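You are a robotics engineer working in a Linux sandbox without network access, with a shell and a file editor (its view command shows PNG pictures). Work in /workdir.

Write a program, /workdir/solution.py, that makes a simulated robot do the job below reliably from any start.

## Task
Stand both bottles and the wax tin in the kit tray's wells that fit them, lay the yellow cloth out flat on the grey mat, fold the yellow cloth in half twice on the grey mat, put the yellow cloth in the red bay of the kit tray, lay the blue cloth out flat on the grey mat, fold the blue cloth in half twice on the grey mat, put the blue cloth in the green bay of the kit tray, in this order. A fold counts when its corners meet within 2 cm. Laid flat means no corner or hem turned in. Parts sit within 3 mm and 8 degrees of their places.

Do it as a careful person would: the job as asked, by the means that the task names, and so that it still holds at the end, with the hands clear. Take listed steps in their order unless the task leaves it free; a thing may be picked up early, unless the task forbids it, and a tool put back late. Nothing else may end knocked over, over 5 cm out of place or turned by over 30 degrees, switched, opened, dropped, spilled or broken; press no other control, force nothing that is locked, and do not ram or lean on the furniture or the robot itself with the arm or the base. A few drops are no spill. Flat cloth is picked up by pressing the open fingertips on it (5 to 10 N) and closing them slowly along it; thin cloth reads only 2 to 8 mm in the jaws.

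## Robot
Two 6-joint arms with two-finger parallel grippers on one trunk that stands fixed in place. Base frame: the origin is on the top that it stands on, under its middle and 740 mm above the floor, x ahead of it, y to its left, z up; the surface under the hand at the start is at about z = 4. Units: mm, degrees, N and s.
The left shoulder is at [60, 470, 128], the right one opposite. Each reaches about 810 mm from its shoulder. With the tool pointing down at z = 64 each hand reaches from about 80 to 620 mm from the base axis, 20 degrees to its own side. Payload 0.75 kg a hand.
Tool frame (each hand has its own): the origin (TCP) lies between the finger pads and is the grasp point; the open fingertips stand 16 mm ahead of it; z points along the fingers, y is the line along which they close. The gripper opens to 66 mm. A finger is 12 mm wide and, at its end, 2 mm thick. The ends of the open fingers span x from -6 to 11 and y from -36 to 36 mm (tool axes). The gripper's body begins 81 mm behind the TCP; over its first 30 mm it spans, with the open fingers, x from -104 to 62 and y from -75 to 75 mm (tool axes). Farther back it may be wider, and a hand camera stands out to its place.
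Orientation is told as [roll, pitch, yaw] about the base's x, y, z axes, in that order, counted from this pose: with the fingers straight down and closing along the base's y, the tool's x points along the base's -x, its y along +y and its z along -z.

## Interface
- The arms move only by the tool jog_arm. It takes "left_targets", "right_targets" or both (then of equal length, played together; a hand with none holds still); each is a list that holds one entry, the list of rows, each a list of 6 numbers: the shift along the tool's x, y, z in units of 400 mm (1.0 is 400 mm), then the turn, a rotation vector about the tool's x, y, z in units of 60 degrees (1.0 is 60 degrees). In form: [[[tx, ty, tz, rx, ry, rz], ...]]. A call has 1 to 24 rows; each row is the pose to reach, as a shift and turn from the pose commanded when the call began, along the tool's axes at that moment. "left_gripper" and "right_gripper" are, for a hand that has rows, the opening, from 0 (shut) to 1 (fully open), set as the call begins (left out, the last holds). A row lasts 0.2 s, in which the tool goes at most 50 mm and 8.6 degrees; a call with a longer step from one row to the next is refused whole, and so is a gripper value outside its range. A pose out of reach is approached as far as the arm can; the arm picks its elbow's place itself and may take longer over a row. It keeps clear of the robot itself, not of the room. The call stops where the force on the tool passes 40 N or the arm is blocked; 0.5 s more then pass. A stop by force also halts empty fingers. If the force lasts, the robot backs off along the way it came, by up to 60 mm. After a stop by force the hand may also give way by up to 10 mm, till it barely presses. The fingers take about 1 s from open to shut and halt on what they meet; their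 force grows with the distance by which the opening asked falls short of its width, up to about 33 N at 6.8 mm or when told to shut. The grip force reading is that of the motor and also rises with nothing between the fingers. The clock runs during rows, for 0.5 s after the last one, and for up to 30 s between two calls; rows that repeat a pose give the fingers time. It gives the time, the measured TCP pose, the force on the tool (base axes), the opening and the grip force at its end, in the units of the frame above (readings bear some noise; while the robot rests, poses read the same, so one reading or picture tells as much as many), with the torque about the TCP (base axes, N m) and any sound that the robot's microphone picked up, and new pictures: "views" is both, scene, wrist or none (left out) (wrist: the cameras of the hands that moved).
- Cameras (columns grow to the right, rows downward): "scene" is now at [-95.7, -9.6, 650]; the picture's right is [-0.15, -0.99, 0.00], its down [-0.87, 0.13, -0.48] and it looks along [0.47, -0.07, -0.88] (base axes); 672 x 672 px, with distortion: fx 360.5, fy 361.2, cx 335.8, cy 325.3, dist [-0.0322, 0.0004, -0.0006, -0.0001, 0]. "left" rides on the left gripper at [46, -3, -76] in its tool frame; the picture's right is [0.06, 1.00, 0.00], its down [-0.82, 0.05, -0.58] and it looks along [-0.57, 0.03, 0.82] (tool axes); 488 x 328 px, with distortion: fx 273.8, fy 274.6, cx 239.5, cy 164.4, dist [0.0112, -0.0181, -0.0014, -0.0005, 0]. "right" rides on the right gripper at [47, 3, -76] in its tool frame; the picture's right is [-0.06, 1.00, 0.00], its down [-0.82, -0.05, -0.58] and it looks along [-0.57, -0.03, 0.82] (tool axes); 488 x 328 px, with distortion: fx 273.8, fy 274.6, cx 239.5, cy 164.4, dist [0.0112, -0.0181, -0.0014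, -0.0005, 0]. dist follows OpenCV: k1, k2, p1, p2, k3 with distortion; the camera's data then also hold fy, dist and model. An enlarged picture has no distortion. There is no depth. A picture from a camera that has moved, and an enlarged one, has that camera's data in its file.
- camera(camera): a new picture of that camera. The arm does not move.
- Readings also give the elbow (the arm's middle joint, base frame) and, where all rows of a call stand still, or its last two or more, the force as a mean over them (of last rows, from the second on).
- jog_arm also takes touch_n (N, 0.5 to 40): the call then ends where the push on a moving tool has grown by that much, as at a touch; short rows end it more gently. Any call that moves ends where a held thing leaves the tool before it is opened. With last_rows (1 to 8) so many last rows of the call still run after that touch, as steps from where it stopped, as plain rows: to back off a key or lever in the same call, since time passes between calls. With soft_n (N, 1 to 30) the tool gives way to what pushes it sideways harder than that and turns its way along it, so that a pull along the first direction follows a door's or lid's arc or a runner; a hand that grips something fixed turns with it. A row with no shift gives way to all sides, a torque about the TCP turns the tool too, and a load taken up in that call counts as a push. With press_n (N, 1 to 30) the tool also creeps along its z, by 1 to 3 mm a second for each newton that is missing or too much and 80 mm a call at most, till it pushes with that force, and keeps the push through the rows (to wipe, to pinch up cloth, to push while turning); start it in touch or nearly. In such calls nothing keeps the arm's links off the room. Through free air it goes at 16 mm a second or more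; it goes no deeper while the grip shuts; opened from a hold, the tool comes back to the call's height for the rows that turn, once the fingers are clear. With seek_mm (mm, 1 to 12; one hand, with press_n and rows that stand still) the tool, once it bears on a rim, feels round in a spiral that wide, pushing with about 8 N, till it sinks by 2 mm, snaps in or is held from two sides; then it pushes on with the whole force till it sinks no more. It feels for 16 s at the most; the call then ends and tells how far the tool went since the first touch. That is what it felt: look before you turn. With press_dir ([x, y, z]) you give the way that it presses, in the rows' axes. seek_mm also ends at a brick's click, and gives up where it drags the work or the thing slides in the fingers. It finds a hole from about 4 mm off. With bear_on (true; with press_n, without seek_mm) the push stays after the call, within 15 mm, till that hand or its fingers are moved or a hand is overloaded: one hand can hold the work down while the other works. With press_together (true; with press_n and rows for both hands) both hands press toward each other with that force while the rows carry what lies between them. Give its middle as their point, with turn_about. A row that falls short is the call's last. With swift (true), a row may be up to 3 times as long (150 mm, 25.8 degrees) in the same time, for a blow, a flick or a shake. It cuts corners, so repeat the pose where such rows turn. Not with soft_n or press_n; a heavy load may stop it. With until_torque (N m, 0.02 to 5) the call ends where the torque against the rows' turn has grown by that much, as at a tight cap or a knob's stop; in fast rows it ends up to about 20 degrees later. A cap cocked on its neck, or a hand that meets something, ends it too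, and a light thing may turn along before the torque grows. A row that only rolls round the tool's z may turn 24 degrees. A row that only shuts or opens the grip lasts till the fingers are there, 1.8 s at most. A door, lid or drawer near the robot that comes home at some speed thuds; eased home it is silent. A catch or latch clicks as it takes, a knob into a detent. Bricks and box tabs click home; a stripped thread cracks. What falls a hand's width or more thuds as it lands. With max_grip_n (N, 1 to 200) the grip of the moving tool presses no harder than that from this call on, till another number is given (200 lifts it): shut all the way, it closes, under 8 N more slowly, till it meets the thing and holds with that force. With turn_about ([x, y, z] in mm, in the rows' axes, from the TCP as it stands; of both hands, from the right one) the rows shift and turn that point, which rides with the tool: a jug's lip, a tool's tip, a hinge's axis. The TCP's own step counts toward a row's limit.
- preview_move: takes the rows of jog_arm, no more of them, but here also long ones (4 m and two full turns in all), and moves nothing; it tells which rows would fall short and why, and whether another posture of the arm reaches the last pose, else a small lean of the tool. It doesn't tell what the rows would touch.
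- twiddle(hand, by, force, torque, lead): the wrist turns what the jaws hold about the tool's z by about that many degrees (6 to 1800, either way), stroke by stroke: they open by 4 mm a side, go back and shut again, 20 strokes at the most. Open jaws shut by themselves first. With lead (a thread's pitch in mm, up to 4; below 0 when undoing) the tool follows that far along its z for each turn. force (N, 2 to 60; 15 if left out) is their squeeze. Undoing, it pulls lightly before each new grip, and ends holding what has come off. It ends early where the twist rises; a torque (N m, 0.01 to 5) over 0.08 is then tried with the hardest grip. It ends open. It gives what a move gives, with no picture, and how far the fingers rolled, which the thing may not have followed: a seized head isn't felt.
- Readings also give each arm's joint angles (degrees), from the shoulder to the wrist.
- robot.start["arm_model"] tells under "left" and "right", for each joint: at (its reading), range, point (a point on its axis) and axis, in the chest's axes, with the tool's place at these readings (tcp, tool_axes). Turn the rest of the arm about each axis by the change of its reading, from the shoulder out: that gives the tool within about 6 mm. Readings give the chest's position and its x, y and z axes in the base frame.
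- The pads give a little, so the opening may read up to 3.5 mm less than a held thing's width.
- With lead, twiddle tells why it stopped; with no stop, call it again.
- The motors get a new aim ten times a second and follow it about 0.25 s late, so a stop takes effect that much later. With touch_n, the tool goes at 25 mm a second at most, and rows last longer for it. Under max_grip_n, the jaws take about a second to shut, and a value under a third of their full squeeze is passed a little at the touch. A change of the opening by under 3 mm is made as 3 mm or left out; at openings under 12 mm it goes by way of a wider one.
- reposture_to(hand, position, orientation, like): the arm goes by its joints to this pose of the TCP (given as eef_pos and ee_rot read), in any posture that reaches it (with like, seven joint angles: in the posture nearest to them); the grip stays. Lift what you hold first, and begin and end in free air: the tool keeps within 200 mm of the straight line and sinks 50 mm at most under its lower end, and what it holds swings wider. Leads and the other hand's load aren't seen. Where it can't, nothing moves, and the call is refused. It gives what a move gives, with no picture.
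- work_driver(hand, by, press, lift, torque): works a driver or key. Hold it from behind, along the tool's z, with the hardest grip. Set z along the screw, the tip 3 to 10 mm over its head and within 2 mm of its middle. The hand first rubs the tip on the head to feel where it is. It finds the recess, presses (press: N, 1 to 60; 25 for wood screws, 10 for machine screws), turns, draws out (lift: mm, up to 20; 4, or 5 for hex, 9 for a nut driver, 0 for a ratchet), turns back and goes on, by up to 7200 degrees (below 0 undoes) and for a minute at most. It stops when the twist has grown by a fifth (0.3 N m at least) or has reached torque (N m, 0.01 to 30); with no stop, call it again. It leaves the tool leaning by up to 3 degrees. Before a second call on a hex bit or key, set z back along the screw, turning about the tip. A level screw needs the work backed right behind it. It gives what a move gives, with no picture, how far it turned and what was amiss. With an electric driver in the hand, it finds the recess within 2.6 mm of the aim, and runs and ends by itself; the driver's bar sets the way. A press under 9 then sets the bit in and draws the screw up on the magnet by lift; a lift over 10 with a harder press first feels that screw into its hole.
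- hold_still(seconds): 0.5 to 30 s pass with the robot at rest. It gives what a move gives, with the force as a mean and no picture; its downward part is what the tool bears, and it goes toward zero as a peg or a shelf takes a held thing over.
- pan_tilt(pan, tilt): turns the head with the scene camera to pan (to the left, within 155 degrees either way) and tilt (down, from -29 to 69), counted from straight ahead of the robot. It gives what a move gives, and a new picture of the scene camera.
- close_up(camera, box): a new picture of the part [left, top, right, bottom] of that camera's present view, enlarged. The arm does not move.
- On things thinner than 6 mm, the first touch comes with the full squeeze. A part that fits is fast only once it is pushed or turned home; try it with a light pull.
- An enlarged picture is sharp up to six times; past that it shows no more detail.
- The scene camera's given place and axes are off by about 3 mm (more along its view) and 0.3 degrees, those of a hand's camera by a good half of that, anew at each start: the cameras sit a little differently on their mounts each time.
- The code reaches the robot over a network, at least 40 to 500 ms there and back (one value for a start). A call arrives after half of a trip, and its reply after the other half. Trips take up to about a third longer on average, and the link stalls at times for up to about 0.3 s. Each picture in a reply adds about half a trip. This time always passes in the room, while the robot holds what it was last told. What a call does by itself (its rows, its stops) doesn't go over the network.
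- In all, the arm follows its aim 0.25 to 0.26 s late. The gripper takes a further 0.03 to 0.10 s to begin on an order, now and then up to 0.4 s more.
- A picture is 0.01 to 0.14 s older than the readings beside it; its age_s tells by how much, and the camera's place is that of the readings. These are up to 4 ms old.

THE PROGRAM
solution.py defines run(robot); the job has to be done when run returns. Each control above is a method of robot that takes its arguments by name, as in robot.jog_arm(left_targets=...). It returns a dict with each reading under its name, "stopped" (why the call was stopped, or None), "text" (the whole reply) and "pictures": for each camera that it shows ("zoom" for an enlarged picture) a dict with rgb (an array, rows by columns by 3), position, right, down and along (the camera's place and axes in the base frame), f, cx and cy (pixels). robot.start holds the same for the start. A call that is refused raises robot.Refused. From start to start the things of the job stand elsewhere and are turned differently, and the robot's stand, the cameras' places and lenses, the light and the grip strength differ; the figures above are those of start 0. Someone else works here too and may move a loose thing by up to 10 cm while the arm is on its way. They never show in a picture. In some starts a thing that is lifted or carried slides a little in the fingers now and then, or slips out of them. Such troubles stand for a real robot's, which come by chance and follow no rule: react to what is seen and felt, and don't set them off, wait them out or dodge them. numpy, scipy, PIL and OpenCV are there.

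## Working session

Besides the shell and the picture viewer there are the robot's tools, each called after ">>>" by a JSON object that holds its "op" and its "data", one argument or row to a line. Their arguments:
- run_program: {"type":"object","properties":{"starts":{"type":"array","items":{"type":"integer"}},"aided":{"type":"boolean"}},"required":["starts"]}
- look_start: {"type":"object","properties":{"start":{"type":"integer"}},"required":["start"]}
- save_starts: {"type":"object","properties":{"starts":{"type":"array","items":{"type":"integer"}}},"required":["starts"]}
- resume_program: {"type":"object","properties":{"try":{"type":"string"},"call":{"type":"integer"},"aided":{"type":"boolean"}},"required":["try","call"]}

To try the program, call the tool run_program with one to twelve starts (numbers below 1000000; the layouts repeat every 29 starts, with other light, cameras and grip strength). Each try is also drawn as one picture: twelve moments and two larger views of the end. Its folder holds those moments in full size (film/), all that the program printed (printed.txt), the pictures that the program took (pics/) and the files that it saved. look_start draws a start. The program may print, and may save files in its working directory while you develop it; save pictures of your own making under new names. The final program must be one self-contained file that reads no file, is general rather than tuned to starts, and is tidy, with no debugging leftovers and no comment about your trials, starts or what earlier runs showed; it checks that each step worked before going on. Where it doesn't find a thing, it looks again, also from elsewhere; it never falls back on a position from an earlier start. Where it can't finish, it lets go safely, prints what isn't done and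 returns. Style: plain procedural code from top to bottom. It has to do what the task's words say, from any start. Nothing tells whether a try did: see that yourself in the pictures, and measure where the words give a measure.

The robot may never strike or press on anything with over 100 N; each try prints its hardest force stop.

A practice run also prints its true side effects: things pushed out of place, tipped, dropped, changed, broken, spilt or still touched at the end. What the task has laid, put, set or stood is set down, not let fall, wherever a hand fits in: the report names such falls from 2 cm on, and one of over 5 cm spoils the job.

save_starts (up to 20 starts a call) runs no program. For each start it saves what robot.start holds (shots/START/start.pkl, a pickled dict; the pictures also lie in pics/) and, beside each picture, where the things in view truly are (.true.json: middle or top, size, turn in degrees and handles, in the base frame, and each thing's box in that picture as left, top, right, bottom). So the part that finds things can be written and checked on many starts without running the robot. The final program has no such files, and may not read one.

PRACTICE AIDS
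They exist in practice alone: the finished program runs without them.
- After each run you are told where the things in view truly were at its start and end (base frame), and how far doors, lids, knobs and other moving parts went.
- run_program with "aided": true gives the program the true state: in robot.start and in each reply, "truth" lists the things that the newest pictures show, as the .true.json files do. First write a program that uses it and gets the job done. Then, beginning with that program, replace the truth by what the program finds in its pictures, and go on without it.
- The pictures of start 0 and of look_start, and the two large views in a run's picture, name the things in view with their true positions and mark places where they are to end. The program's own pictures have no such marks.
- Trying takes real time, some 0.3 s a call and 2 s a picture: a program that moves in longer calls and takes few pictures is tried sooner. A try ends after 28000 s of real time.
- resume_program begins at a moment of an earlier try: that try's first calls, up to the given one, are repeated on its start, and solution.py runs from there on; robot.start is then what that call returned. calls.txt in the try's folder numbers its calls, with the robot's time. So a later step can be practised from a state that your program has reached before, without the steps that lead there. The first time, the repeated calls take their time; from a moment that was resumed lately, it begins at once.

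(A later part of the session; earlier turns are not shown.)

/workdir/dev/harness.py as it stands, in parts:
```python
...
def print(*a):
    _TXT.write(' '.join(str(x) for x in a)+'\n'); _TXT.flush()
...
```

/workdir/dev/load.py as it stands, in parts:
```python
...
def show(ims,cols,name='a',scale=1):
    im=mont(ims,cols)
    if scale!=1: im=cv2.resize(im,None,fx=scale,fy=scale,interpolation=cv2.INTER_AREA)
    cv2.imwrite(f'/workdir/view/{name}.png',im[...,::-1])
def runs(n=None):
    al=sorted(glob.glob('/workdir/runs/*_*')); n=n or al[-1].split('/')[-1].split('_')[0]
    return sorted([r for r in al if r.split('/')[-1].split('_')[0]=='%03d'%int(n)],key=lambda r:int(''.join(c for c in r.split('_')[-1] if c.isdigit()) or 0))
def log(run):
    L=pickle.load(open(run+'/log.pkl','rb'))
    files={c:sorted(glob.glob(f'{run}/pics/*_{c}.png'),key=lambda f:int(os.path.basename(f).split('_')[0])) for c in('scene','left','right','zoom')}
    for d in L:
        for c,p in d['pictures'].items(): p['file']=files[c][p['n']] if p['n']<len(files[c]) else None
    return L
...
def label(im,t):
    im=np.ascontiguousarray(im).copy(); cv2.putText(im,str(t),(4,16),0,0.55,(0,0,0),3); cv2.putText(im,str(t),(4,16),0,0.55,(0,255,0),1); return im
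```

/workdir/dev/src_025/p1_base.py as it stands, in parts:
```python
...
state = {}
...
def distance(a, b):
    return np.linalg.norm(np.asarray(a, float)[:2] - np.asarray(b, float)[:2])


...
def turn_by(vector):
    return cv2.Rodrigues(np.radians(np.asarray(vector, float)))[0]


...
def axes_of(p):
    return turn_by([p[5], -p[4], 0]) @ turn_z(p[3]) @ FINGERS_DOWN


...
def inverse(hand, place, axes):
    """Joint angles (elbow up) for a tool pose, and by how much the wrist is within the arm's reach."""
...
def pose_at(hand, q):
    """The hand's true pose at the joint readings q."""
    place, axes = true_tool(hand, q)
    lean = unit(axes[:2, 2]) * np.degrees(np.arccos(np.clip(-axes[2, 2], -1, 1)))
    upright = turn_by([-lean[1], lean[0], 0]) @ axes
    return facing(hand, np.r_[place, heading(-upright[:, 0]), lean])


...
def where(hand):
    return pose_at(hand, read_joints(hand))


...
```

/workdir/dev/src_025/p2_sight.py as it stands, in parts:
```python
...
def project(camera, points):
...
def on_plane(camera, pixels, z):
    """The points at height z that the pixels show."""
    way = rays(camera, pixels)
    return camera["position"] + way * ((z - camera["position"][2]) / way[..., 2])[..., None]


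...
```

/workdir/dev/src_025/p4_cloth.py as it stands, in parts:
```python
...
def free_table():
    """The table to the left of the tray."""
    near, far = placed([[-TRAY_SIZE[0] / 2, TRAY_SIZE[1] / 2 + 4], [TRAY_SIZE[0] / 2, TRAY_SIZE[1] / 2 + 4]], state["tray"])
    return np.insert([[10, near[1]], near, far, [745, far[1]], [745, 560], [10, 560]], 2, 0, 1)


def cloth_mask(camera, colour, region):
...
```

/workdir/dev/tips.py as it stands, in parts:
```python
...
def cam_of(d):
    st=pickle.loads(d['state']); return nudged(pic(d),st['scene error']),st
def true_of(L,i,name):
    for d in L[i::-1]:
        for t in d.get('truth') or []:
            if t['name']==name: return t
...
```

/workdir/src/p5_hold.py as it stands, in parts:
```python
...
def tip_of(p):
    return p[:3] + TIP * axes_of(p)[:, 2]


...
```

```bash
cd /workdir; cat > dev/f1b.py <<'E'
import sys,re,glob,ast
import numpy as np
for n in sys.argv[1:]:
  rows={}
  for r in sorted(glob.glob(f'/workdir/runs/{n}_*')):
    w=None
    for l in open(r+'/log.txt'):
        if 'CASE' in l:
            m=re.search(r'width=(\d+)',l); w=m.group(1) if m else '44'
        if 'OWN one' in l:
            c=np.array(ast.literal_eval(re.search(r'\[\[.*?\]\]',l).group()))
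            rows.setdefault(w,[]).append(np.r_[(c[0]-c[1])[:2],(c[3]-c[2])[:2]])
  for w,v in rows.items():
    v=np.array(v); print(n,w,len(v))
    for k,name in enumerate(('nx','ny','fx','fy')): print('   ',name,sorted(v[:,k].tolist()))
E
python3 dev/f1b.py 023 024 025 026; python3 - <<'E'
import pickle,glob
L=pickle.load(open('/workdir/runs/026_start25/log.pkl','rb'))
for d in L[::-1]:
    for t in d.get('truth') or []:
        if 'cloth' in t['name']: print(t); 
    if d.get('truth'): break
E
```

```text
023 34 11
    nx [-24, -13, -10, -7, -5, 0, 0, 0, 18, 23, 27]
    ny [-21, -16, -10, -5, -3, 0, 3, 4, 4, 9, 13]
    fx [-28, -25, -8, -4, -3, -1, 0, 5, 5, 16, 27]
    fy [-14, -6, -5, -4, -1, 0, 3, 4, 4, 18, 35]
023 24 4
    nx [-29, 3, 9, 34]
    ny [-33, -14, 3, 32]
    fx [-3, 2, 10, 22]
    fy [-12, -10, 1, 38]
024 44 9
    nx [-14, -13, -4, -3, 1, 2, 2, 3, 23]
    ny [-11, -4, -4, -2, 0, 3, 6, 6, 11]
    fx [-19, -13, -3, 0, 2, 5, 8, 16, 21]
    fy [-10, -7, -1, 0, 4, 18, 23, 24, 32]
024 58 7
    nx [-18, -9, -4, -4, -4, 1, 11]
    ny [-6, -4, -4, -3, -3, 3, 4]
    fx [-42, -12, -8, -5, 21, 25, 34]
    fy [-26, 1, 2, 8, 27, 32, 44]
025 44 18
    nx [-18, -4, -4, -4, -4, -3, -3, -1, 1, 2, 3, 6, 7, 9, 10, 11, 11, 12]
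    ny [-8, -3, 0, 0, 1, 1, 3, 4, 4, 4, 4, 5, 5, 6, 7, 7, 10, 13]
    fx [-15, -11, -8, -7, -2, -2, -1, 1, 1, 3, 5, 5, 5, 8, 10, 11, 14, 15]
    fy [-6, -4, -4, -4, -3, -3, -1, -1, 1, 3, 3, 3, 3, 10, 15, 19, 21, 24]
026 44 30
    nx [-31, -23, -21, -13, -10, -10, -9, -9, -8, -6, -3, -2, -1, -1, 0, 1, 3, 4, 4, 6, 6, 6, 6, 7, 7, 8, 8, 10, 13, 13]
    ny [-14, -5, -4, -4, -3, -3, -3, -3, -2, 0, 0, 0, 1, 3, 3, 4, 4, 5, 5, 6, 6, 8, 9, 10, 11, 11, 12, 13, 14, 16]
    fx [-22, -21, -20, -14, -12, -11, -9, -8, -8, -7, -7, -6, -6, -4, -3, -3, -2, -1, 1, 2, 2, 3, 4, 4, 5, 6, 8, 8, 10, 11]
    fy [-24, -17, -17, -13, -11, -10, -8, -7, -5, -3, -3, -3, -2, -2, -2, -1, 0, 0, 0, 1, 1, 1, 2, 20, 27, 32, 33, 34, 39, 41]
{'name': 'yellow cloth', 'centre': [319.0, -301.0, 10.0], 'corners': [[393.0, -251.0, 6.0], [272.0, -229.0, 8.0], [259.0, -366.0, 18.0], [377.0, -366.0, 14.0]], 'top_z': 30.0, 'own_corners': [[245.0, -264.0, 6.0], [272.0, -230.0, 12.0], [272.0, -229.0, 8.0], [266.0, -237.0, 10.0]], 'lies_open': 0.27}
{'name': 'blue cloth', 'centre': [373.0, -33.0, 8.0], 'corners': [[504.0, 13.0, 12.0], [249.0, 30.0, 5.0], [243.0, -88.0, 15.0], [493.0, -93.0, 15.0]], 'top_z': 27.0, 'own_corners': [[504.0, 13.0, 12.0], [257.0, 27.0, 7.0], [249.0, 30.0, 5.0], [500.0, 14.0, 5.0]], 'lies_open': 0.47}
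```

```bash
cd /workdir; sed -n 1,60p dev/tips.py | cut -c1-220; sed -n '/^def scene_zoom/,/^def /p;/^def hand_view/,/^def /p;/^def balanced/,/^def /p' src/p2_sight.py; grep -n "^def \|^[A-Z_]* =" src/p2_sight.py src/p3_items.py | cut -c1-150
```

```text
import sys; sys.path.insert(0,'/workdir/dev')
from load import *
exec(src())
def cam_of(d):
    st=pickle.loads(d['state']); return nudged(pic(d),st['scene error']),st
def true_of(L,i,name):
    for d in L[i::-1]:
        for t in d.get('truth') or []:
            if t['name']==name: return t
def draw(cam,sh,t,shift,z=3):
    im=cam['rgb'].copy()
    px=lambda p:tuple(int(v) for v in project(cam,np.r_[p[:2],z if len(p)<3 else p[2]]))
    if t:
        for k,c in enumerate(t['own_corners']): cv2.circle(im,px(np.array(c)+shift),5,(255,0,255),-1)
    if sh:
        for tp in sh['tips']:
            cv2.line(im,px(tp['place']),px(tp['place']-12*tp['inward']),(255,0,0),2); q=px(tp['place']-22*tp['inward'])
            cv2.putText(im,'%d'%(100*tp['clean']),(q[0]-12,q[1]+8),0,0.8,(0,0,0),4);cv2.putText(im,'%d'%(100*tp['clean']),(q[0]-12,q[1]+8),0,0.8,(255,255,255),2)
    return im
if __name__=='__main__':
    ims=[]
    for n in (9,10):
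      for r in runs(n):
        L=log(r)
        zs=[i for i,d in enumerate(L) if 'zoom' in d['pictures']][2:]
        for i in zs[:1]+zs[-1:]:
            cam,st=cam_of(L[i]); shift=np.r_[st['mat'][:2]-true_of(L,i,'grey mat')['top'][:2],0]
            col=max(('yellow','blue'),key=lambda c:cloth_mask(cam,c).sum())
            sh=cloth_shape(cam,col,3); ims.append(label(draw(cam,sh,true_of(L,i,col+' cloth'),shift),f'{r[-8:]} {i} {sh["area"]:.0f}'))
    show(ims[:15],5,scale=0.5)
    print(np.array(L[0]['arm_model']['left']['range']))
def scene_zoom(points, margin=12):
    """An enlarged scene picture that shows all these points."""
    pixels = project(state["scene"], points).reshape(-1, 2)
    size = min(max(np.ptp(pixels, axis=0).max() + 2 * margin, 112), 660)
    corner = np.clip((pixels.min(0) + pixels.max(0) - size) / 2, 0, 671 - size)
    box = [int(v) for v in np.r_[corner, corner + size]]
    return nudged(state["robot"].close_up(camera="scene", box=box)["pictures"]["zoom"], state["scene error"])


def hand_view(hand, picture):
def hand_view(hand, picture):
    """A hand camera's picture, with the joint readings and the camera's nominal place in the tool."""
    place, axes = read_tool(hand)
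    mount = dict(picture, position=axes.T @ (picture["position"] - place),
                 **{k: axes.T @ picture[k] for k in ("right", "down", "along")})
    return {"hand": hand, "joints": read_joints(hand), "mount": mount}


def view_camera(view, errors=None):
def balanced(camera):
    """The picture without its colour cast, and its hue (degrees), saturation and value."""
    image = cv2.GaussianBlur(camera["rgb"].astype(np.float32), (0, 0), 0.6) + 1
    some = image[::4, ::4].reshape(-1, 3)
    top = some.max(1)
    greys = some[(top - some.min(1) < 0.25 * top) & (top > 45) & (top < 245)]
    if len(greys) > 100:
        cast = np.median(greys / greys.mean(1, keepdims=True), 0) / [0.99, 0.99, 1.02]
        image = image / cast.astype(np.float32)
    return image, *cv2.split(cv2.cvtColor(image / 255, cv2.COLOR_RGB2HSV))


def materials(camera):
src/p2_sight.py:5:def project(camera, points):
src/p2_sight.py:18:def rays(camera, pixels):
src/p2_sight.py:26:def on_plane(camera, pixels, z):
src/p2_sight.py:32:def sample(image, pixels, method=cv2.INTER_LINEAR):
src/p2_sight.py:37:def grid(low, high, z, step):
src/p2_sight.py:43:def nudged(camera, by):
src/p2_sight.py:49:def scene_picture():
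src/p2_sight.py:53:def scene_zoom(points, margin=12):
src/p2_sight.py:62:def hand_view(hand, picture):
src/p2_sight.py:70:def view_camera(view, errors=None):
src/p2_sight.py:79:def wrist_camera(hand):
src/p2_sight.py:84:def finger_mask(view):
src/p2_sight.py:99:def balanced(camera):
src/p2_sight.py:111:def materials(camera):
src/p2_sight.py:121:def biggest(mask):
src/p2_sight.py:126:def opened(mask, size):
src/p2_sight.py:135:BAY_SIZE = (171.0, 177.0)
src/p2_sight.py:136:BAYS = {RED: (-88.5, 33.5), GREEN: (88.5, 33.5)}
src/p2_sight.py:137:EDGE_CONTRAST = {GREY: (0.33, 0.33, 0.33), WOOD: (1, 0, -1), RED: (0, 1, -0.6), GREEN: (1, -0.8, 0)}
src/p2_sight.py:140:def box_edges(middle, size, top, foot, material, hollow=False):
src/p2_sight.py:152:MAT_EDGES = box_edges((0, 0), (MAT_SIZE, MAT_SIZE), MAT_TOP, MAT_TOP - 1, GREY)
src/p2_sight.py:153:TRAY_EDGES = np.vstack([box_edges((0, 0), TRAY_SIZE, TRAY_TOP, 0, WOOD)]
src/p2_sight.py:157:def placed(points, spot):
src/p2_sight.py:162:def landmarks(mat, tray):
src/p2_sight.py:167:def outline_points(edges, camera):
src/p2_sight.py:173:def find_edges(camera, image, labels, edges, width, hidden=None):
src/p2_sight.py:203:def fit_landmarks(pictures, model, guess, spread, widths):
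src/p2_sight.py:227:def rough_landmarks(camera):
src/p2_sight.py:245:def square_of(spot, size, z):
src/p2_sight.py:250:def survey():
src/p2_sight.py:271:def locate_tray():
src/p2_sight.py:289:ERROR_SPREAD = np.r_[1.0, 1.0, 1.5, 4.0, 3.0, 3.0, 7.0, 7.0, 3.0, 0.2, 0.2, 2.0, 2.0, 2.0, 0.2, 0.2, 0.2]
src/p2_sight.py:292:def gazing(hand, target, yaw, slant, far, roll=0.0):
src/p2_sight.py:303:def calibration_poses(hand):
src/p2_sight.py:322:def calibrate_hand(hand):
src/p3_items.py:9:ITEMS = {
src/p3_items.py:20:UP = np.array([0.0, 0.0, 1.0])
src/p3_items.py:21:SURE = 0.3
src/p3_items.py:24:def likeness(camera, item, feet, axes, coarse):
src/p3_items.py:60:def best_of(score, guess, spans, steps):
src/p3_items.py:71:def in_tray(places):
src/p3_items.py:76:def off_tray(places):
src/p3_items.py:81:def footing(item, places):
src/p3_items.py:88:def standing_at(camera, item, near, within, z=None):
src/p3_items.py:98:def in_hand(item):
src/p3_items.py:117:def item_views():
src/p3_items.py:131:def find_items(names):
src/p3_items.py:146:def well_of(item):
src/p3_items.py:150:def grasp_yaw(item, foot, others):
src/p3_items.py:161:def grips(item):
src/p3_items.py:166:def centre(p, point=(0, 0, 0), within=1.2):
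src/p3_items.py:176:def clear_of_items(item):
src/p3_items.py:183:def take_item(item, foot, others):
src/p3_items.py:206:def crowded(points, others, room, ends=()):
src/p3_items.py:214:BESIDE_TRAY = grid((120, -660), (700, -260), 0, 15).reshape(-1, 3)[:, :2]
src/p3_items.py:217:def carry_item(item, others):
src/p3_items.py:232:def upright_over(item, foot):
src/p3_items.py:242:def insert_item(item):
src/p3_items.py:261:def put_aside(item, others):
src/p3_items.py:274:def stand_item(item, foot, others):
src/p3_items.py:286:def reseat(item):
src/p3_items.py:299:def off_wells():
src/p3_items.py:310:def stand_items():
```

```bash
cd /workdir; cat > dev/v1.py <<'E'
import sys; sys.path.insert(0,'/workdir/dev')
from tips import *
# v1.py run tag step cols start:nth ... : rectified, contrast-raised views of the cloth after 'one' or 'two'
n,tag,step,cols=sys.argv[1],sys.argv[2],float(sys.argv[3]),int(sys.argv[4]); ims=[]
for a in sys.argv[5:]:
    s,nth=a.split(':'); r=[r for r in runs(n) if r.split('start')[-1]==s][0]; L=log(r)
    lines=open(r+'/log.txt').read().split('\n'); hits=[]
    for k,l in enumerate(lines):
        if l.strip().startswith('OWN '+tag): hits.append(int([x for x in lines[:k] if x.startswith('#') and 'zoom:' in x][-1].split()[0][1:]))
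    i=hits[int(nth)]; cam,st=cam_of(L[i]); state.update(st); t=true_of(L,i,st['colour']+' cloth')
    c=np.array(t['own_corners'])+st['shift']; c=c[st['order']] if 'order' in st else c
    m=np.array(t['corners'])[:,:2].mean(0)+st['shift'][:2]; hx=145 if tag=='one' else 90
    X,Y=np.meshgrid(m[0]+np.arange(hx,-hx,-step),m[1]+np.arange(90,-90,-step),indexing='ij')
    px=project(cam,np.stack([X,Y,X*0+8],-1)).astype(np.float32)
    im=cv2.remap(cam['rgb'],px[...,0],px[...,1],cv2.INTER_LINEAR); g=im.astype(np.float32).mean(2)
    mask=cv2.remap(cloth_mask(cam,st['colour'],free_table()).astype(np.uint8),px[...,0],px[...,1],cv2.INTER_NEAREST)>0
    v=np.clip(170+(cv2.GaussianBlur(g,(0,0),0.8)/np.median(g[mask])-1)*700,0,255).astype(np.uint8); im=np.where(mask[...,None],v[...,None],np.array([20,60,90],np.uint8)).copy()
    for k,p in enumerate(c):
        q=on_plane(cam,project(cam,p[None]),8)[0]; cv2.circle(im,(int((m[1]+90-q[1])/step),int((m[0]+hx-q[0])/step)),3,[(255,0,0),(0,160,0),(0,0,0),(255,0,255)][k],-1)
    ims.append(label(im,a))
show(ims,cols)
E
python3 dev/v1.py 026 one 0.62 5 24:0 24:1 26:0 27:1 27:2 28:0 28:2 31:1 33:0 35:0
```

```text
(no output)
```

View /workdir/view/a.png

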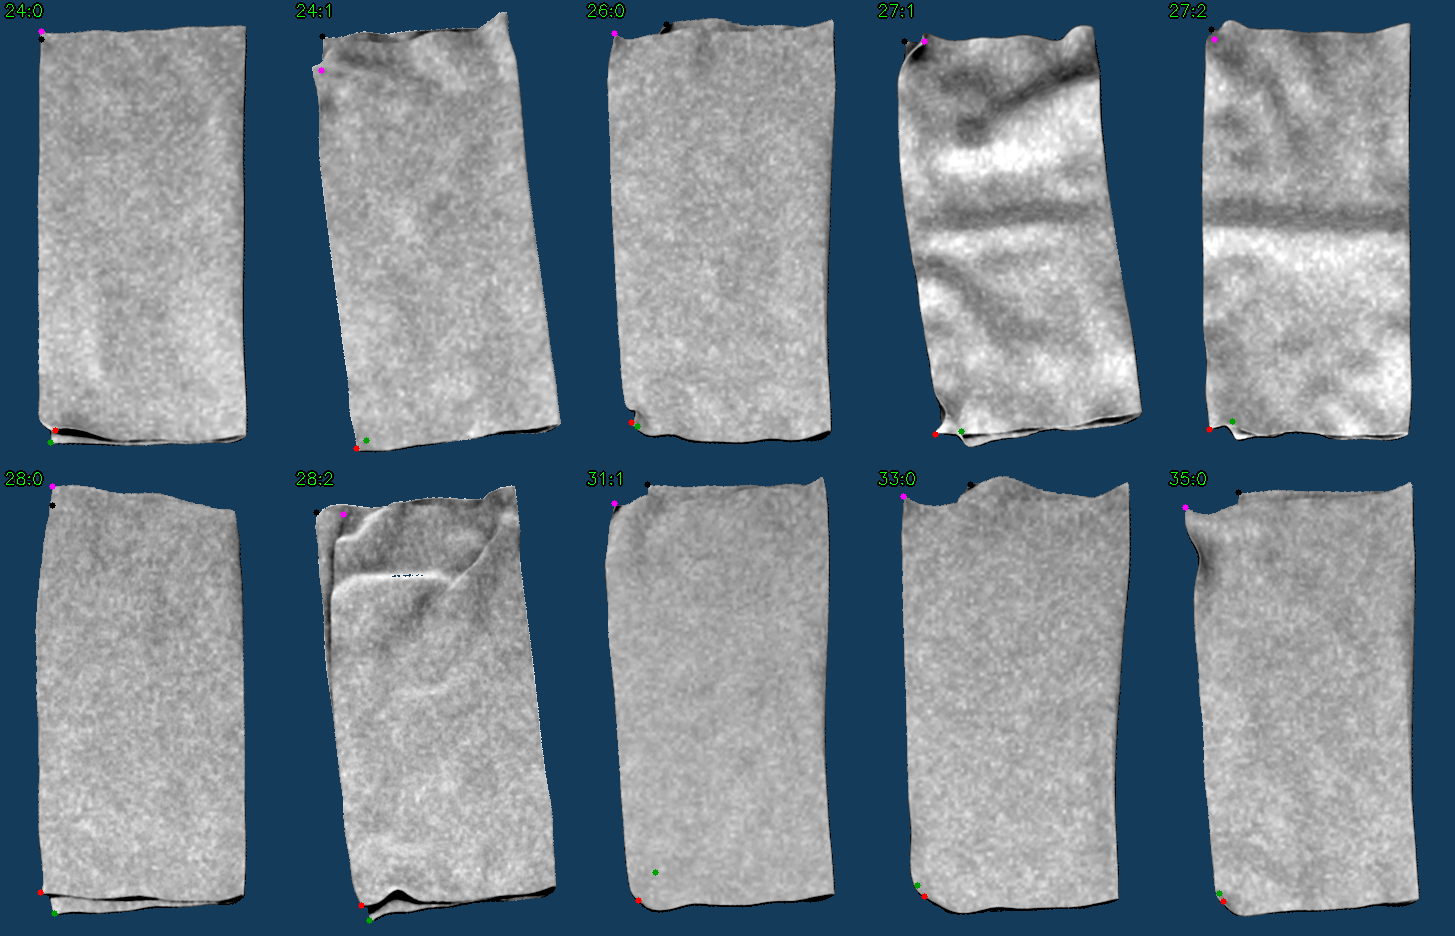

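```bash
cd /workdir; cat > dev/f1c.py <<'E'
import sys; sys.path.insert(0,'/workdir/dev')
from tips import *
import re,ast
rows=[]
for n in sys.argv[1:]:
  for r in runs(n):
    L=log(r); lines=open(r+'/log.txt').read().split('\n'); ks=[k for k,l in enumerate(lines) if l.strip()=='FOLD1']
    for k in ks:
        seg=[]
        for l in lines[k+1:]:
            if 'OWN one' in l or 'SETBACK' in l or 'GIVEUP' in l: break
            seg.append(l)
        if 'OWN one' not in l: continue
        c=np.array(ast.literal_eval(re.search(r'\[\[.*?\]\]',l).group()))
        idx=[int(x.split()[0][1:]) for x in seg if x.startswith('#') and 'pinch' in x]
        tries=sum('PINCH' in x for x in seg)
        close=[i for i in idx if L[i]['args'].get('right_gripper')==0][0]
        flat=np.array(ast.literal_eval(re.search(r'\[\[.*?\]\]',[x for x in lines[:k] if 'OWN flat' in x][-1]).group()))
        out=[]
        for h,e,mid in (('left',c[0]-c[1],(flat[0]+flat[1])/2),('right',c[3]-c[2],(flat[2]+flat[3])/2)):
            P=[]
            for i in (close-1,close,close+1):
                state.update(pickle.loads(L[i]['state'])); state['reply']=L[i]; P.append(where(h))
            a=axes_of(P[0]); t0=tip_of(P[0]); t2=tip_of(P[2]); dz=a[2,1]*np.sign(a[1,1])*44
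            out.append('%s e%3d,%3d x%3d dy%4.0f mv%4.0f z%4.1f tilt%4.1f lean%3d F%s g%.1f'%(h[0],e[0],e[1],t0[0],t0[1]-mid[1],t2[1]-t0[1],t0[2],dz,np.linalg.norm(P[0][4:]),np.round(L[close-1][h+'_ft_force'][2]).astype(int),L[close+1][h+'_finger_gap']))
        rows.append((c[3,1]-c[2,1],r[-2:]+' %d '%tries+' | '.join(out)))
for _,l in sorted(rows): print(l)
E
python3 dev/f1c.py 025 026
```

```text
29 1 l e  3,  4 x243 dy  -5 mv   1 z 5.1 tilt-0.2 lean  0 F13 g7.4 | r e -3,-24 x473 dy   8 mv  -1 z 8.6 tilt 0.1 lean 16 F14 g3.7
28 1 l e  4,  5 x284 dy  -1 mv  -0 z 4.8 tilt-0.3 lean  0 F12 g6.0 | r e -8,-17 x513 dy   6 mv  -2 z 8.5 tilt 0.4 lean 21 F13 g6.5
32 1 l e  4,  9 x273 dy  -5 mv  -1 z 4.5 tilt-0.4 lean  0 F13 g6.0 | r e  3,-17 x502 dy   6 mv  -4 z 8.2 tilt 0.3 lean 16 F11 g6.4
27 1 l e -1, 16 x267 dy -10 mv   0 z 6.1 tilt-1.0 lean  1 F13 g5.3 | r e-11,-13 x492 dy   8 mv  -2 z 7.4 tilt 0.6 lean 13 F10 g3.0
27 1 l e  7,  0 x264 dy  -0 mv  -1 z 5.5 tilt-0.1 lean  0 F13 g3.5 | r e  4,-11 x493 dy   2 mv  -5 z 7.3 tilt 0.8 lean 13 F12 g7.1
35 1 l e -1,  6 x281 dy   0 mv   0 z 3.8 tilt-0.2 lean  0 F12 g5.0 | r e -6,-10 x519 dy   7 mv  -1 z10.2 tilt 1.1 lean 25 F9 g5.0
28 1 l e  8,  0 x276 dy   1 mv  -0 z 5.2 tilt-0.3 lean  0 F13 g2.0 | r e  6, -8 x509 dy   4 mv  -1 z 8.7 tilt 0.4 lean 20 F11 g2.5
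30 1 l e  1,  0 x275 dy  -1 mv   0 z 5.1 tilt-0.3 lean  0 F11 g2.1 | r e -8, -7 x500 dy   7 mv  -1 z 9.7 tilt 0.2 lean 21 F14 g5.8
21 1 l e  7, 13 x285 dy  -1 mv   1 z 5.5 tilt-0.0 lean  0 F14 g5.9 | r e -2, -6 x520 dy   6 mv  -2 z10.5 tilt 0.9 lean 25 F12 g1.7
34 1 l e  7,-14 x192 dy  -2 mv  -1 z 5.7 tilt-0.1 lean  0 F14 g3.4 | r e -2, -5 x409 dy   2 mv  -1 z 6.2 tilt 0.3 lean  0 F12 g2.3
14 1 l e 10, -3 x297 dy   1 mv  -1 z 5.1 tilt-0.1 lean  0 F12 g2.6 | r e 10, -4 x523 dy   2 mv   0 z 9.5 tilt 0.2 lean 24 F15 g3.1
18 1 l e 11, -8 x267 dy   1 mv   1 z 4.9 tilt-0.3 lean  0 F12 g7.8 | r e  5, -4 x483 dy   1 mv  -1 z 7.7 tilt 0.3 lean  8 F13 g4.8
19 1 l e -3,  4 x281 dy  -2 mv   3 z 7.1 tilt-0.5 lean  0 F13 g2.2 | r e-15, -4 x511 dy   5 mv  -3 z 9.1 tilt 0.5 lean 21 F13 g5.0
14 1 l e -4,  6 x263 dy  -6 mv   2 z 5.4 tilt-0.4 lean  0 F14 g2.4 | r e -2, -3 x492 dy   3 mv  -5 z 8.3 tilt 0.3 lean 16 F13 g6.5
17 1 l e 12,  7 x267 dy   1 mv  -1 z 4.2 tilt-0.0 lean  0 F14 g5.2 | r e 11, -3 x495 dy  -2 mv  -3 z 8.5 tilt 0.3 lean 20 F11 g7.3
25 1 l e  6,  3 x287 dy   0 mv  -1 z 5.0 tilt-0.3 lean  0 F12 g3.2 | r e 10, -3 x520 dy   4 mv  -4 z10.3 tilt 0.3 lean 29 F9 g7.8
30 1 l e  0, 11 x262 dy  -5 mv  -0 z 5.0 tilt-0.3 lean  0 F13 g3.8 | r e  1, -3 x493 dy   5 mv  -1 z 9.6 tilt 0.1 lean 20 F13 g1.9
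33 1 l e-10, 13 x274 dy  -2 mv  -0 z 5.1 tilt-0.2 lean  0 F14 g7.4 | r e  2, -3 x492 dy   9 mv  -4 z 9.2 tilt 0.5 lean 16 F13 g4.6
27 1 l e-10, 14 x271 dy  -9 mv   0 z 5.7 tilt-0.4 lean  0 F14 g2.5 | r e -6, -2 x498 dy   3 mv  -2 z 7.0 tilt 0.2 lean 13 F12 g1.8
29 1 l e-31, 12 x240 dy  -4 mv  -1 z 5.1 tilt-0.2 lean  0 F13 g4.7 | r e -1, -2 x466 dy   5 mv  -1 z 7.6 tilt 0.4 lean  8 F14 g2.2
33 1 l e -6, 11 x261 dy  -8 mv   2 z 5.1 tilt-0.4 lean  0 F14 g5.4 | r e -7, -2 x491 dy   3 mv  -4 z 9.4 tilt 0.7 lean 17 F12 g7.4
18 1 l e -1, 10 x261 dy  -4 mv  -0 z 5.2 tilt-0.4 lean  0 F12 g6.5 | r e  1, -1 x491 dy   5 mv  -0 z 7.4 tilt 0.9 lean  5 F13 g1.7
23 1 l e 11,  7 x299 dy  -1 mv   1 z 4.7 tilt-0.5 lean  0 F14 g7.5 | r e 14, -1 x526 dy   1 mv  -2 z11.1 tilt 0.3 lean 25 F10 g4.9
25 1 l e  8, -3 x265 dy   2 mv  -0 z 4.8 tilt-0.2 lean  0 F12 g2.2 | r e  4, -1 x497 dy   2 mv  -1 z 9.4 tilt 0.7 lean 21 F13 g6.7
24 1 l e  6, -3 x241 dy   0 mv  -1 z 5.2 tilt-0.5 lean  0 F13 g3.6 | r e  5,  0 x466 dy   2 mv  -3 z 6.2 tilt 0.2 lean  0 F12 g1.8
28 1 l e 10,  8 x286 dy  -5 mv   0 z 4.8 tilt-0.3 lean  0 F14 g5.2 | r e 11,  0 x517 dy   0 mv  -2 z 9.0 tilt 0.2 lean 25 F12 g2.5
32 1 l e 13,  5 x263 dy  -4 mv   0 z 4.3 tilt-0.5 lean  0 F13 g2.4 | r e  8,  0 x493 dy  -2 mv  -2 z 7.5 tilt 0.2 lean 12 F14 g8.4
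15 1 l e -3,  5 x278 dy  -1 mv  -1 z 5.9 tilt-0.1 lean  0 F14 g6.7 | r e -1,  1 x514 dy   0 mv  -0 z10.2 tilt 0.1 lean 25 F13 g5.0
24 2 l e -8,  6 x253 dy  -5 mv   0 z 5.1 tilt-0.4 lean  0 F13 g4.7 | r e-21,  1 x479 dy   5 mv  -5 z 7.8 tilt 1.2 lean  5 F14 g0.0
31 1 l e  6, -4 x276 dy   0 mv  -1 z 6.1 tilt-0.8 lean  1 F7 g2.2 | r e  8,  1 x510 dy   7 mv   2 z10.2 tilt 0.9 lean 21 F3 g2.4
32 1 l e 13,  1 x266 dy  -2 mv   2 z 4.7 tilt-0.6 lean  1 F14 g2.4 | r e -4,  1 x497 dy   1 mv  -6 z 8.1 tilt 0.8 lean 13 F14 g6.8
30 2 l e  6,  4 x261 dy   2 mv   0 z 5.0 tilt-0.3 lean  0 F12 g7.2 | r e  2,  2 x494 dy  -2 mv  -4 z 8.9 tilt 1.3 lean 13 F11 g0.0
12 1 l e  6,  1 x282 dy   2 mv  -0 z 5.3 tilt-0.3 lean  0 F13 g6.1 | r e  5,  3 x517 dy   4 mv  -4 z 8.2 tilt 0.6 lean 21 F11 g6.1
13 1 l e  1,  4 x279 dy  -5 mv   1 z 6.2 tilt-0.7 lean  1 F13 g2.2 | r e  1,  3 x511 dy   4 mv  -3 z 9.2 tilt 0.4 lean 21 F13 g4.5
19 1 l e -4,  1 x298 dy  -1 mv  -1 z 7.0 tilt-0.3 lean  0 F13 g2.6 | r e-11,  3 x533 dy   8 mv  -5 z 9.4 tilt 0.8 lean 21 F10 g5.8
23 1 l e  9,  0 x282 dy   1 mv  -1 z 4.6 tilt-0.3 lean  0 F14 g5.4 | r e  3,  3 x506 dy   4 mv  -4 z10.5 tilt 0.6 lean 21 F12 g6.8
12 1 l e-18,  5 x280 dy   0 mv   0 z 5.4 tilt-0.1 lean  0 F13 g4.3 | r e -7, 10 x510 dy  -0 mv  -1 z 8.0 tilt 0.4 lean 21 F10 g3.4
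16 1 l e  3,  4 x287 dy  -2 mv   0 z 4.9 tilt-0.3 lean  0 F12 g5.0 | r e 15, 15 x521 dy  -4 mv  -4 z11.0 tilt 0.2 lean 29 F14 g7.1
15 1 l e -4,  0 x287 dy  -3 mv  -0 z 6.2 tilt-0.6 lean  0 F14 g6.0 | r e -8, 19 x513 dy   4 mv  -2 z10.0 tilt 0.1 lean 25 F14 g6.7
31 2 l e-23, 10 x273 dy  -3 mv  -1 z 5.7 tilt-0.3 lean  0 F13 g4.2 | r e-20, 20 x504 dy   8 mv  -5 z 8.8 tilt 1.0 lean 13 F10 g0.0
16 1 l e  2,  4 x273 dy  -1 mv  -1 z 4.9 tilt-0.2 lean  0 F13 g3.1 | r e  8, 21 x501 dy  -1 mv  -3 z 9.6 tilt 0.3 lean 20 F12 g5.3
17 2 l e -4,  3 x265 dy   0 mv  -1 z 4.2 tilt-0.3 lean  0 F12 g4.2 | r e  5, 24 x498 dy   3 mv  -6 z 9.0 tilt 1.0 lean 21 F11 g0.0
31 1 l e -2, -4 x268 dy   4 mv  -1 z 5.8 tilt-0.3 lean  0 F12 g2.2 | r e -3, 27 x499 dy   3 mv   0 z10.1 tilt 0.0 lean 25 F15 g2.0
26 2 l e -3,  3 x270 dy   1 mv  -0 z 5.2 tilt-0.2 lean  0 F13 g5.1 | r e -7, 32 x510 dy   4 mv  -5 z 9.2 tilt 1.5 lean 17 F11 g0.0
35 2 l e -9, -3 x272 dy   1 mv  -1 z 3.9 tilt-0.1 lean  0 F13 g3.8 | r e-12, 33 x501 dy  -3 mv  -5 z 8.6 tilt 0.9 lean 17 F10 g0.0
34 2 l e-21, -3 x209 dy  -2 mv  -1 z 5.6 tilt-0.2 lean  0 F14 g2.3 | r e-22, 34 x434 dy   4 mv  -3 z 6.5 tilt 0.8 lean  1 F14 g0.0
34 2 l e -9, -2 x204 dy   2 mv  -0 z 5.6 tilt-0.3 lean  0 F13 g2.5 | r e-14, 39 x429 dy   1 mv  -3 z 7.5 tilt 1.2 lean  5 F12 g0.0
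33 2 l e-13, -5 x260 dy   2 mv   0 z 5.0 tilt-0.3 lean  0 F14 g3.2 | r e -9, 41 x489 dy   0 mv  -5 z 9.9 tilt 1.2 lean 17 F11 g0.0
```

```bash
cd /workdir; cat > dev/f1d.py <<'E'
import sys; sys.path.insert(0,'/workdir/dev')
from tips import *
import re,ast
rows=[]
for n in sys.argv[1:]:
  for r in runs(n):
    L=log(r); lines=open(r+'/log.txt').read().split('\n'); ks=[k for k,l in enumerate(lines) if l.strip()=='FOLD1']
    for k in ks[:2]:
        seg=[]
        for l in lines[k+1:]:
            if 'PINCH' in l or 'SETBACK' in l: break
            seg.append(l)
        if 'PINCH' not in l: continue
        idx=[int(x.split()[0][1:]) for x in seg if x.startswith('#') and 'touch_down' in x]
        flat=np.array(ast.literal_eval(re.search(r'\[\[.*?\]\]',[x for x in lines[:k] if 'OWN flat' in x][-1]).group()))
        out=[]
        for h,mid in (('left',(flat[0]+flat[1])/2),('right',(flat[2]+flat[3])/2)):
            goal=pickle.loads(L[idx[2]]['state'])['aim'][h]
            state.update(pickle.loads(L[idx[0]]['state'])); 
            cmd=None; P=[]
            for i in idx:
                state['reply']=L[i]; p=where(h); P.append(p)
            # goal of the second leg, from the rows
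            st=pickle.loads(L[idx[1]]['state']); pl,ax=st['command'][h]; row=np.array(L[idx[1]]['args'][h+'_targets'][0][-1])
            g=pose_at(h,inverse(h,pl+ax@row[:3]*400,ax@turn_by(row[3:]*60))[0]); tg=tip_of(g)
            out.append('%s goal-mid %3.0f '%(h[0],tg[1]-mid[1])+' '.join('%3.0f,%3.0f,%3.0f/%4.1f'%(*(tip_of(p)-tg+[0,0,14]),axes_of(p)[2,1]*np.sign(axes_of(p)[1,1])*44) for p in P[1:]))
        print(r[-2:],' | '.join(out))
E
python3 dev/f1d.py 026
```

```text
24 l goal-mid   2   1, -1, 16/ 0.0   1, -2,  1/-0.5   1, -2,  1/-0.5   1, -2,  1/-0.5 | r goal-mid   1   1, -1, 11/-0.0   0,  1,  2/ 0.2   0,  1,  2/ 0.2   0,  1,  2/ 0.2
24 l goal-mid  -3  -1, -0, 12/ 0.1  -0, -2,  1/-0.4  -0, -2,  1/-0.4  -0, -2,  1/-0.4 | r goal-mid   1   0, -1, 15/ 0.2   2,  1,  3/ 0.6   3,  3,  3/ 1.1   4,  4,  3/ 1.2
25 l goal-mid   1   1,  1, 15/-0.0   0, -1,  1/-0.3   0, -1,  1/-0.3   0, -1,  1/-0.3 | r goal-mid  -0  -1, -1, 11/ 0.0   2,  2,  4/ 0.3   2,  2,  3/ 0.2   5,  5,  4/ 0.3
25 l goal-mid  -0   1,  0, 13/-0.0   1, -1,  1/-0.3   1, -1,  1/-0.3   1, -1,  1/-0.3 | r goal-mid   5  -0, -1, 11/-0.2   2,  2,  3/ 0.5   4,  4,  3/ 0.9   6,  6,  3/ 1.2
26 l goal-mid   2  -0, -0, 14/-0.2  -0, -0,  1/-0.2  -0, -0,  1/-0.2  -0, -0,  1/-0.2 | r goal-mid  -1  -2, -2, 11/-0.2   3,  2,  8/ 0.9   6,  2,  4/ 1.2   9,  5,  4/ 1.5
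27 l goal-mid   0  -1,  0, 13/ 0.1   0, -0,  2/-0.1   0, -0,  2/-0.1   0, -0,  2/-0.1 | r goal-mid  -2   2,  1, 18/ 0.3   4,  4,  2/ 0.7   4,  4,  2/ 0.8   4,  4,  2/ 0.8
27 l goal-mid  -8   0,  1, 13/ 0.2   1, -2,  2/-0.6   1, -3,  2/-0.9   1, -3,  2/-1.0 | r goal-mid   5   1, -0, 13/-0.1   2,  1,  2/ 0.3   3,  2,  2/ 0.6   3,  2,  2/ 0.6
28 l goal-mid  -4   1, -1, 15/-0.2   1, -1,  1/-0.3   1, -1,  1/-0.3   1, -1,  1/-0.3 | r goal-mid  -2  -0, -0, 13/ 0.0   2,  1,  3/ 0.1   3,  2,  3/ 0.2   3,  2,  3/ 0.2
28 l goal-mid   3   0, -0, 14/ 0.0   0, -2,  1/-0.3   0, -2,  1/-0.3   0, -2,  1/-0.3 | r goal-mid   0   1, -0, 15/-0.1   2,  3,  2/ 0.3   2,  3,  3/ 0.3   3,  3,  3/ 0.4
29 l goal-mid  -3   1, -1, 15/-0.3   0, -2,  1/-0.2   0, -1,  1/-0.2   0, -1,  1/-0.2 | r goal-mid   4   2,  1, 15/-0.1   2,  1,  3/ 0.5   2,  1,  3/ 0.4   2,  1,  3/ 0.4
29 l goal-mid  -4   0,  0, 13/-0.1   1, -1,  1/-0.2   1, -1,  1/-0.2   1, -1,  1/-0.2 | r goal-mid   7   1, -1, 13/-0.0   2,  1,  3/ 0.1   2,  1,  3/ 0.1   2,  1,  3/ 0.1
30 l goal-mid   2  -0,  0, 14/-0.2   0, -0,  1/-0.3   0, -0,  1/-0.3   0, -0,  1/-0.3 | r goal-mid  -5   1,  0, 14/-0.2   3,  1,  4/ 0.8   5,  3,  4/ 1.2   5,  4,  4/ 1.3
30 l goal-mid   1   0,  0, 14/-0.0   1, -2,  1/-0.3   1, -2,  1/-0.3   1, -2,  1/-0.3 | r goal-mid   5   1,  0, 13/ 0.1   2,  2,  4/ 0.3   2,  2,  4/ 0.2   2,  2,  4/ 0.2
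31 l goal-mid   4   1, -0, 14/-0.1   1, -1,  2/-0.3   1, -3,  2/-0.6   2, -4,  2/-0.8 | r goal-mid   3   1,  1, 16/ 0.1   3,  3,  4/ 0.6   3,  3,  4/ 0.6   5,  4,  4/ 0.9
31 l goal-mid  -1   0,  0, 13/-0.3   0, -1,  2/-0.2   0, -2,  2/-0.3   0, -2,  2/-0.3 | r goal-mid   4  -0, -1, 15/ 0.1   1,  1,  9/ 0.5   4,  3,  4/ 0.7   6,  4,  4/ 1.0
32 l goal-mid  -1  -0, -1, 14/-0.1   0, -3,  0/-0.6   0, -3,  0/-0.5   0, -3,  0/-0.5 | r goal-mid  -2   2,  1, 19/ 0.4   3,  0,  2/ 0.1   3,  0,  2/ 0.1   3,  0,  2/ 0.2
32 l goal-mid   1   0, -0, 13/ 0.2   1, -3,  1/-0.6   1, -3,  1/-0.6   1, -3,  1/-0.6 | r goal-mid  -3  -1, -1,  8/-0.2   1,  1,  3/ 0.3   3,  5,  3/ 0.8   4,  4,  3/ 0.8
33 l goal-mid   3   0,  0, 12/-0.0   1, -1,  1/-0.3   1, -1,  1/-0.3   1, -1,  1/-0.3 | r goal-mid  -4  -1, -0, 13/-0.2   1,  2,  5/ 0.7   4,  3,  4/ 1.0   6,  4,  4/ 1.2
33 l goal-mid  -6  -0,  0, 13/-0.1   0, -2,  1/-0.4   0, -2,  1/-0.4   0, -2,  1/-0.4 | r goal-mid   1  -2, -0,  4/-0.4   1,  1,  4/ 0.2   4,  2,  4/ 0.7   4,  2,  4/ 0.7
34 l goal-mid  -1   1, -1, 14/-0.2   0, -1,  2/-0.1   0, -1,  2/-0.2   0, -1,  2/-0.2 | r goal-mid   2   1,  1, 18/ 0.2   1,  2,  2/ 0.6   1,  2,  2/ 0.8   1,  2,  2/ 0.8
34 l goal-mid  -1   0, -1, 14/-0.4   0, -1,  2/-0.1   0, -1,  2/-0.1   0, -1,  2/-0.1 | r goal-mid   1   1,  2, 14/ 0.1   1,  1,  2/ 0.3   1,  1,  2/ 0.3   1,  1,  2/ 0.3
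35 l goal-mid   2   1,  0, 14/-0.4   1, -1, -0/-0.1   1, -1, -0/-0.1   1, -1, -0/-0.1 | r goal-mid  -6   3,  1, 15/ 0.2   3,  1,  3/ 0.6   3,  1,  3/ 0.7   5,  2,  3/ 0.9
35 l goal-mid   0   1, -1, 14/-0.3  -0,  0, -0/-0.2  -0,  0, -0/-0.2  -0,  0, -0/-0.2 | r goal-mid   0   1,  0, 14/ 0.0   1,  1,  3/ 0.4   5,  5,  4/ 1.0   6,  6,  4/ 1.1
```

```bash
cd /workdir; cat > dev/v2.py <<'E'
import sys; sys.path.insert(0,'/workdir/dev')
from tips import *
ims=[]
for s,nth in (('0',0),('10',0),('10',1),('11',1),('2',0),('6',0),('6',1)):
    r=[r for r in runs('021') if r.split('start')[-1]==s][0]; L=log(r)
    f=[i for i,d in enumerate(L) if 'fold_along' in d['stack'] and 'fold_along' not in L[i-1]['stack']][nth]
    Z=[i for i,d in enumerate(L) if 'zoom' in d['pictures'] and 'see_cloth' in d['stack']]
    for i in ([z for z in Z if z<f][-1],[z for z in Z if z>f][0]):
        cam,st=cam_of(L[i]); state.update(st); t=true_of(L,i,st['colour']+' cloth'); S=290
        im=cv2.resize(cam['rgb'],(S,S),interpolation=cv2.INTER_AREA); c=np.array(t['own_corners'])+st['shift']
        for k,p in enumerate(c): cv2.circle(im,tuple((project(cam,p[None])[0]*S/cam['rgb'].shape[0]).astype(int)),3,[(255,0,0),(0,160,0),(0,0,0),(255,0,255)][k],-1)
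        ims.append(label(im,f'{s}:{nth} {max(distance(a,b) for a in c for b in c):.0f}'))
show(ims,5)
E
python3 dev/v2.py
```

```text
(no output)
```

View /workdir/view/a.png

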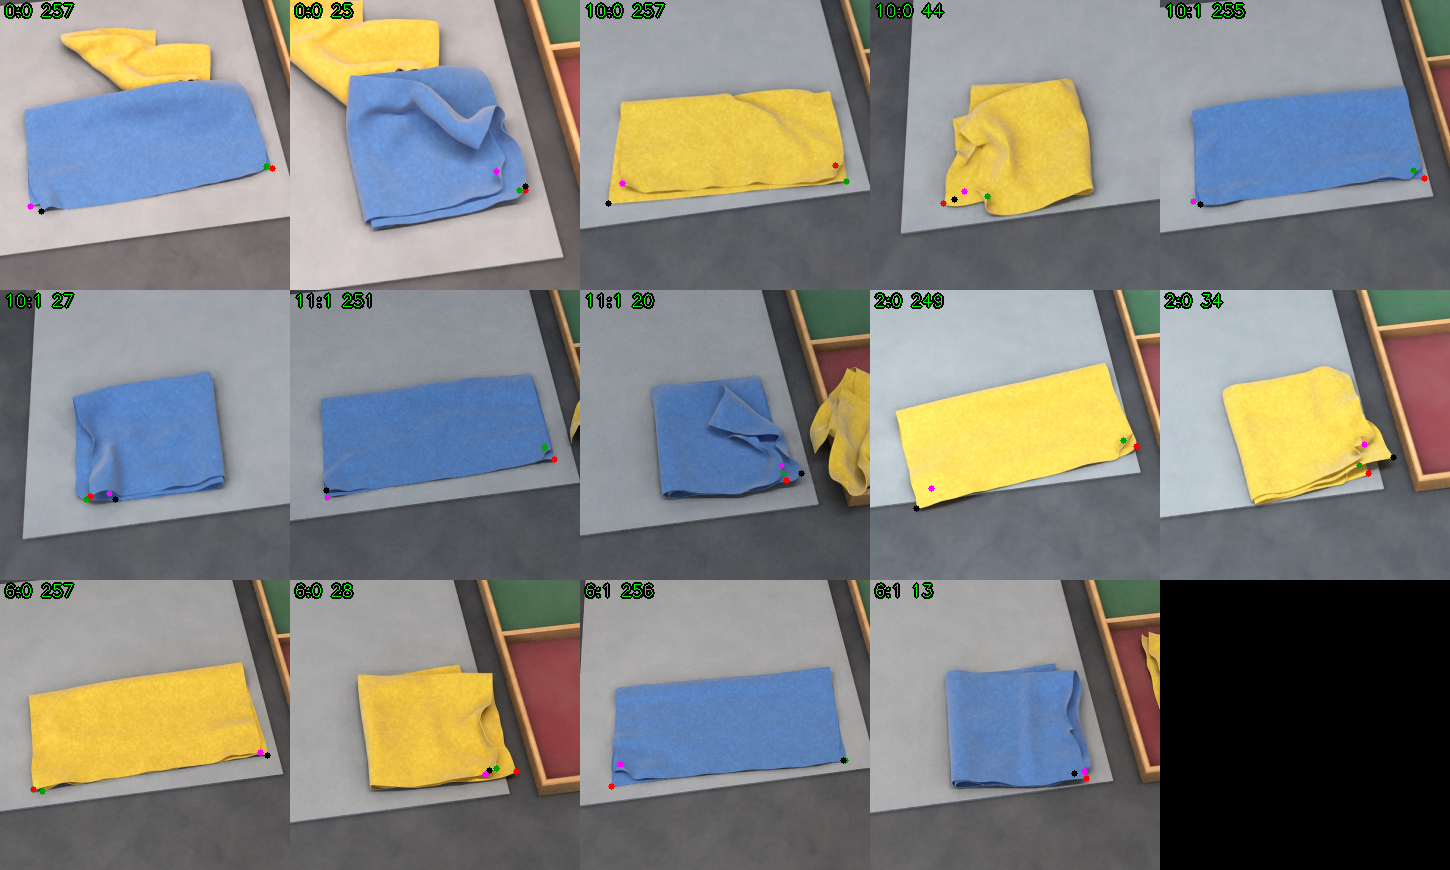

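```bash
cd /workdir; grep -h -B1 -A1 "STOP" runs/026_start2[45]/log.txt | cut -c1-330 | head -12; grep -B4 GIVEUP runs/026_start29/log.txt | cut -c1-200; grep -n "area 0.11" -B2 runs/026_start25/log.txt | cut -c1-200; grep -c slide runs/026_start33/log.txt; grep -E "SEEN|PAIR" runs/026_start33/log.txt | cut -c1-150 | sed -n 1,14p
```

```text
#154 pinch>touch_down>press>stay  t=268.5 w=3 |r n2 [283.4 -47.2  22.6 -74.7   3.8   1. ] F[-1.1, -3.0, 14.4] g48.2/1.2
#155 attempt>stow>scoop>pinch  t=269.6 w=6 |r n3 [282.3 -44.2  22.3 -73.    3.1   0.6] F[4.0, 9.5, 3.9] g31.7/0.0 STOP stopped in row 3 (right hand): the force on the tool passed its limit at 40 N (the readings are from after the stop); th
#156 stow>scoop>pinch>stay  t=271.0 w=6 |r n2 [283.8 -45.2  22.8 -73.2   3.4   0.7] F[3.5, 5.2, 1.0] g2.5/32.1
--
   PINCH 0 [('l', 2.2, -1), ('r', 4.3, -3)]
#505 fold_flat>drape>carry>move  t=841.0 w=5 |l n5 [ 236.4  -41.6   47.7 -180.5   -0.7    2.2] F[3.3, -10.4, 1.3] g2.2/11.9 |r n5 [457.  -46.5  40.4  -0.   -0.2  -0.3] F[-6.0, -6.2, -1.6] g0.0/26.0 STOP stopped in row 4 (right hand): the held thing left the tool; the commanded pose is now the measured one
   SETBACK stopped in row 4 (right hand): the held thing left the tool; the commanded pose is now the measured one
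--
   PINCH 0 [('l', 2.1, 1), ('r', 5.6, -4)]
#359 fold_flat>drape>carry>move  t=672.7 w=4 |l n5 [ 254.7  -18.9   65.8 -180.4   -1.2    2.7] F[-4.2, 10.7, -1.9] g2.1/9.8 |r n5 [480.9 -24.9  56.6  -0.4   8.7   9.1] F[9.7, 10.4, 2.0] g0.0/22.8 STOP stopped in row 5 (right hand): the held thing left the tool; the commanded pose is now the measured one
   SETBACK stopped in row 5 (right hand): the held thing left the tool; the commanded pose is now the measured one
#657 attempt>see_cloth>scene_picture camera t=None w=1 scene:28
#658 attempt>see_cloth>scene_zoom close_up t=None w=1 zoom:42
#659 attempt>see_cloth>scene_picture camera t=None w=1 scene:29
#660 attempt>see_cloth>scene_zoom close_up t=None w=1 zoom:43
   GIVEUP the blue cloth was not found
648-#560 attempt>see_cloth>scene_picture camera t=None w=1 scene:20
649-#561 attempt>see_cloth>scene_zoom close_up t=None w=1 zoom:30
650:   SEEN blue area 0.11 [123.  42. 130.  87.] [ 6.  2.  1. 24.] rag 23 | 0.47 top 27.0 D[8, 9, 243, 247, 252, 256] z[12.  7.  5.  5.]
56
   SEEN yellow area 0.45 [210. 190. 192. 150.] [41. 22. 26. 22.] rag 35 | 0.43 top 49.0 D[108, 115, 116, 136, 201, 220] z[1. 2. 1. 1.]
   PAIR None
   SEEN yellow area 0.65 [239.  57. 316. 284.] [ 7.  3.  0. 24.] rag 13 | 0.6 top 32.0 D[79, 151, 222, 223, 243, 315] z[ 1. 21.  7.  5.]
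   PAIR ([[387.0, 222.0], [162.0, 99.0]], np.float64(0.343))
   SEEN yellow area 1.01 [257. 260. 250. 251.] [2. 9. 5. 4.] rag 5 | 0.98 top 17.0 o103/0/1 U143/0/9 o105/0/13 X144/1/1
   SEEN yellow area 0.96 [259. 239. 237. 254.] [7. 5. 7. 3.] rag 6 | 0.93 top 15.0 o106/0/1 U145/1/9 o87/1/10 m131/1/1
   PAIR ([[257.0, 103.0], [262.0, -150.0]], np.float64(0.244))
   SEEN yellow area 1.00 [251. 255. 257. 253.] [12.  2. 18.  4.] rag 9 | 0.97 top 19.0 U141/1/15 o103/1/1 o114/1/13 o67/2/13
   SEEN yellow area 1.02 [256. 253. 256. 255.] [11.  2.  6.  0.] rag 3 | 1.0 top 19.0 U143/0/15 o100/1/1 X160/1/7 o78/1/8
   SEEN yellow area 0.99 [248. 253. 257. 248.] [8. 2. 9. 2.] rag 3 | 0.97 top 18.0 U139/1/14 o100/0/1 X159/1/7 o76/2/9
   SEEN yellow area 0.54 [123. 256. 144. 266.] [12.  3.  1.  9.] rag 12 | 0.54 top 21.0 D[19, 42, 237, 248, 250, 261] z[ 8. 21. 13. 11.]
   SEEN yellow area 0.54 [123. 256. 144. 267.] [12.  3.  1.  9.] rag 13 | 0.54 top 21.0 D[19, 42, 237, 248, 250, 261] z[ 8. 21. 13. 11.]
   SEEN yellow area 0.50 [277. 163. 279.  87.] [ 6. 33. 16. 12.] rag 30 | 0.47 top 25.0 D[81, 87, 144, 161, 244, 284] z[15.  1.  5. 18.]
   PAIR ([[313.0, 257.0], [239.0, 27.0]], np.float64(0.45))
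```

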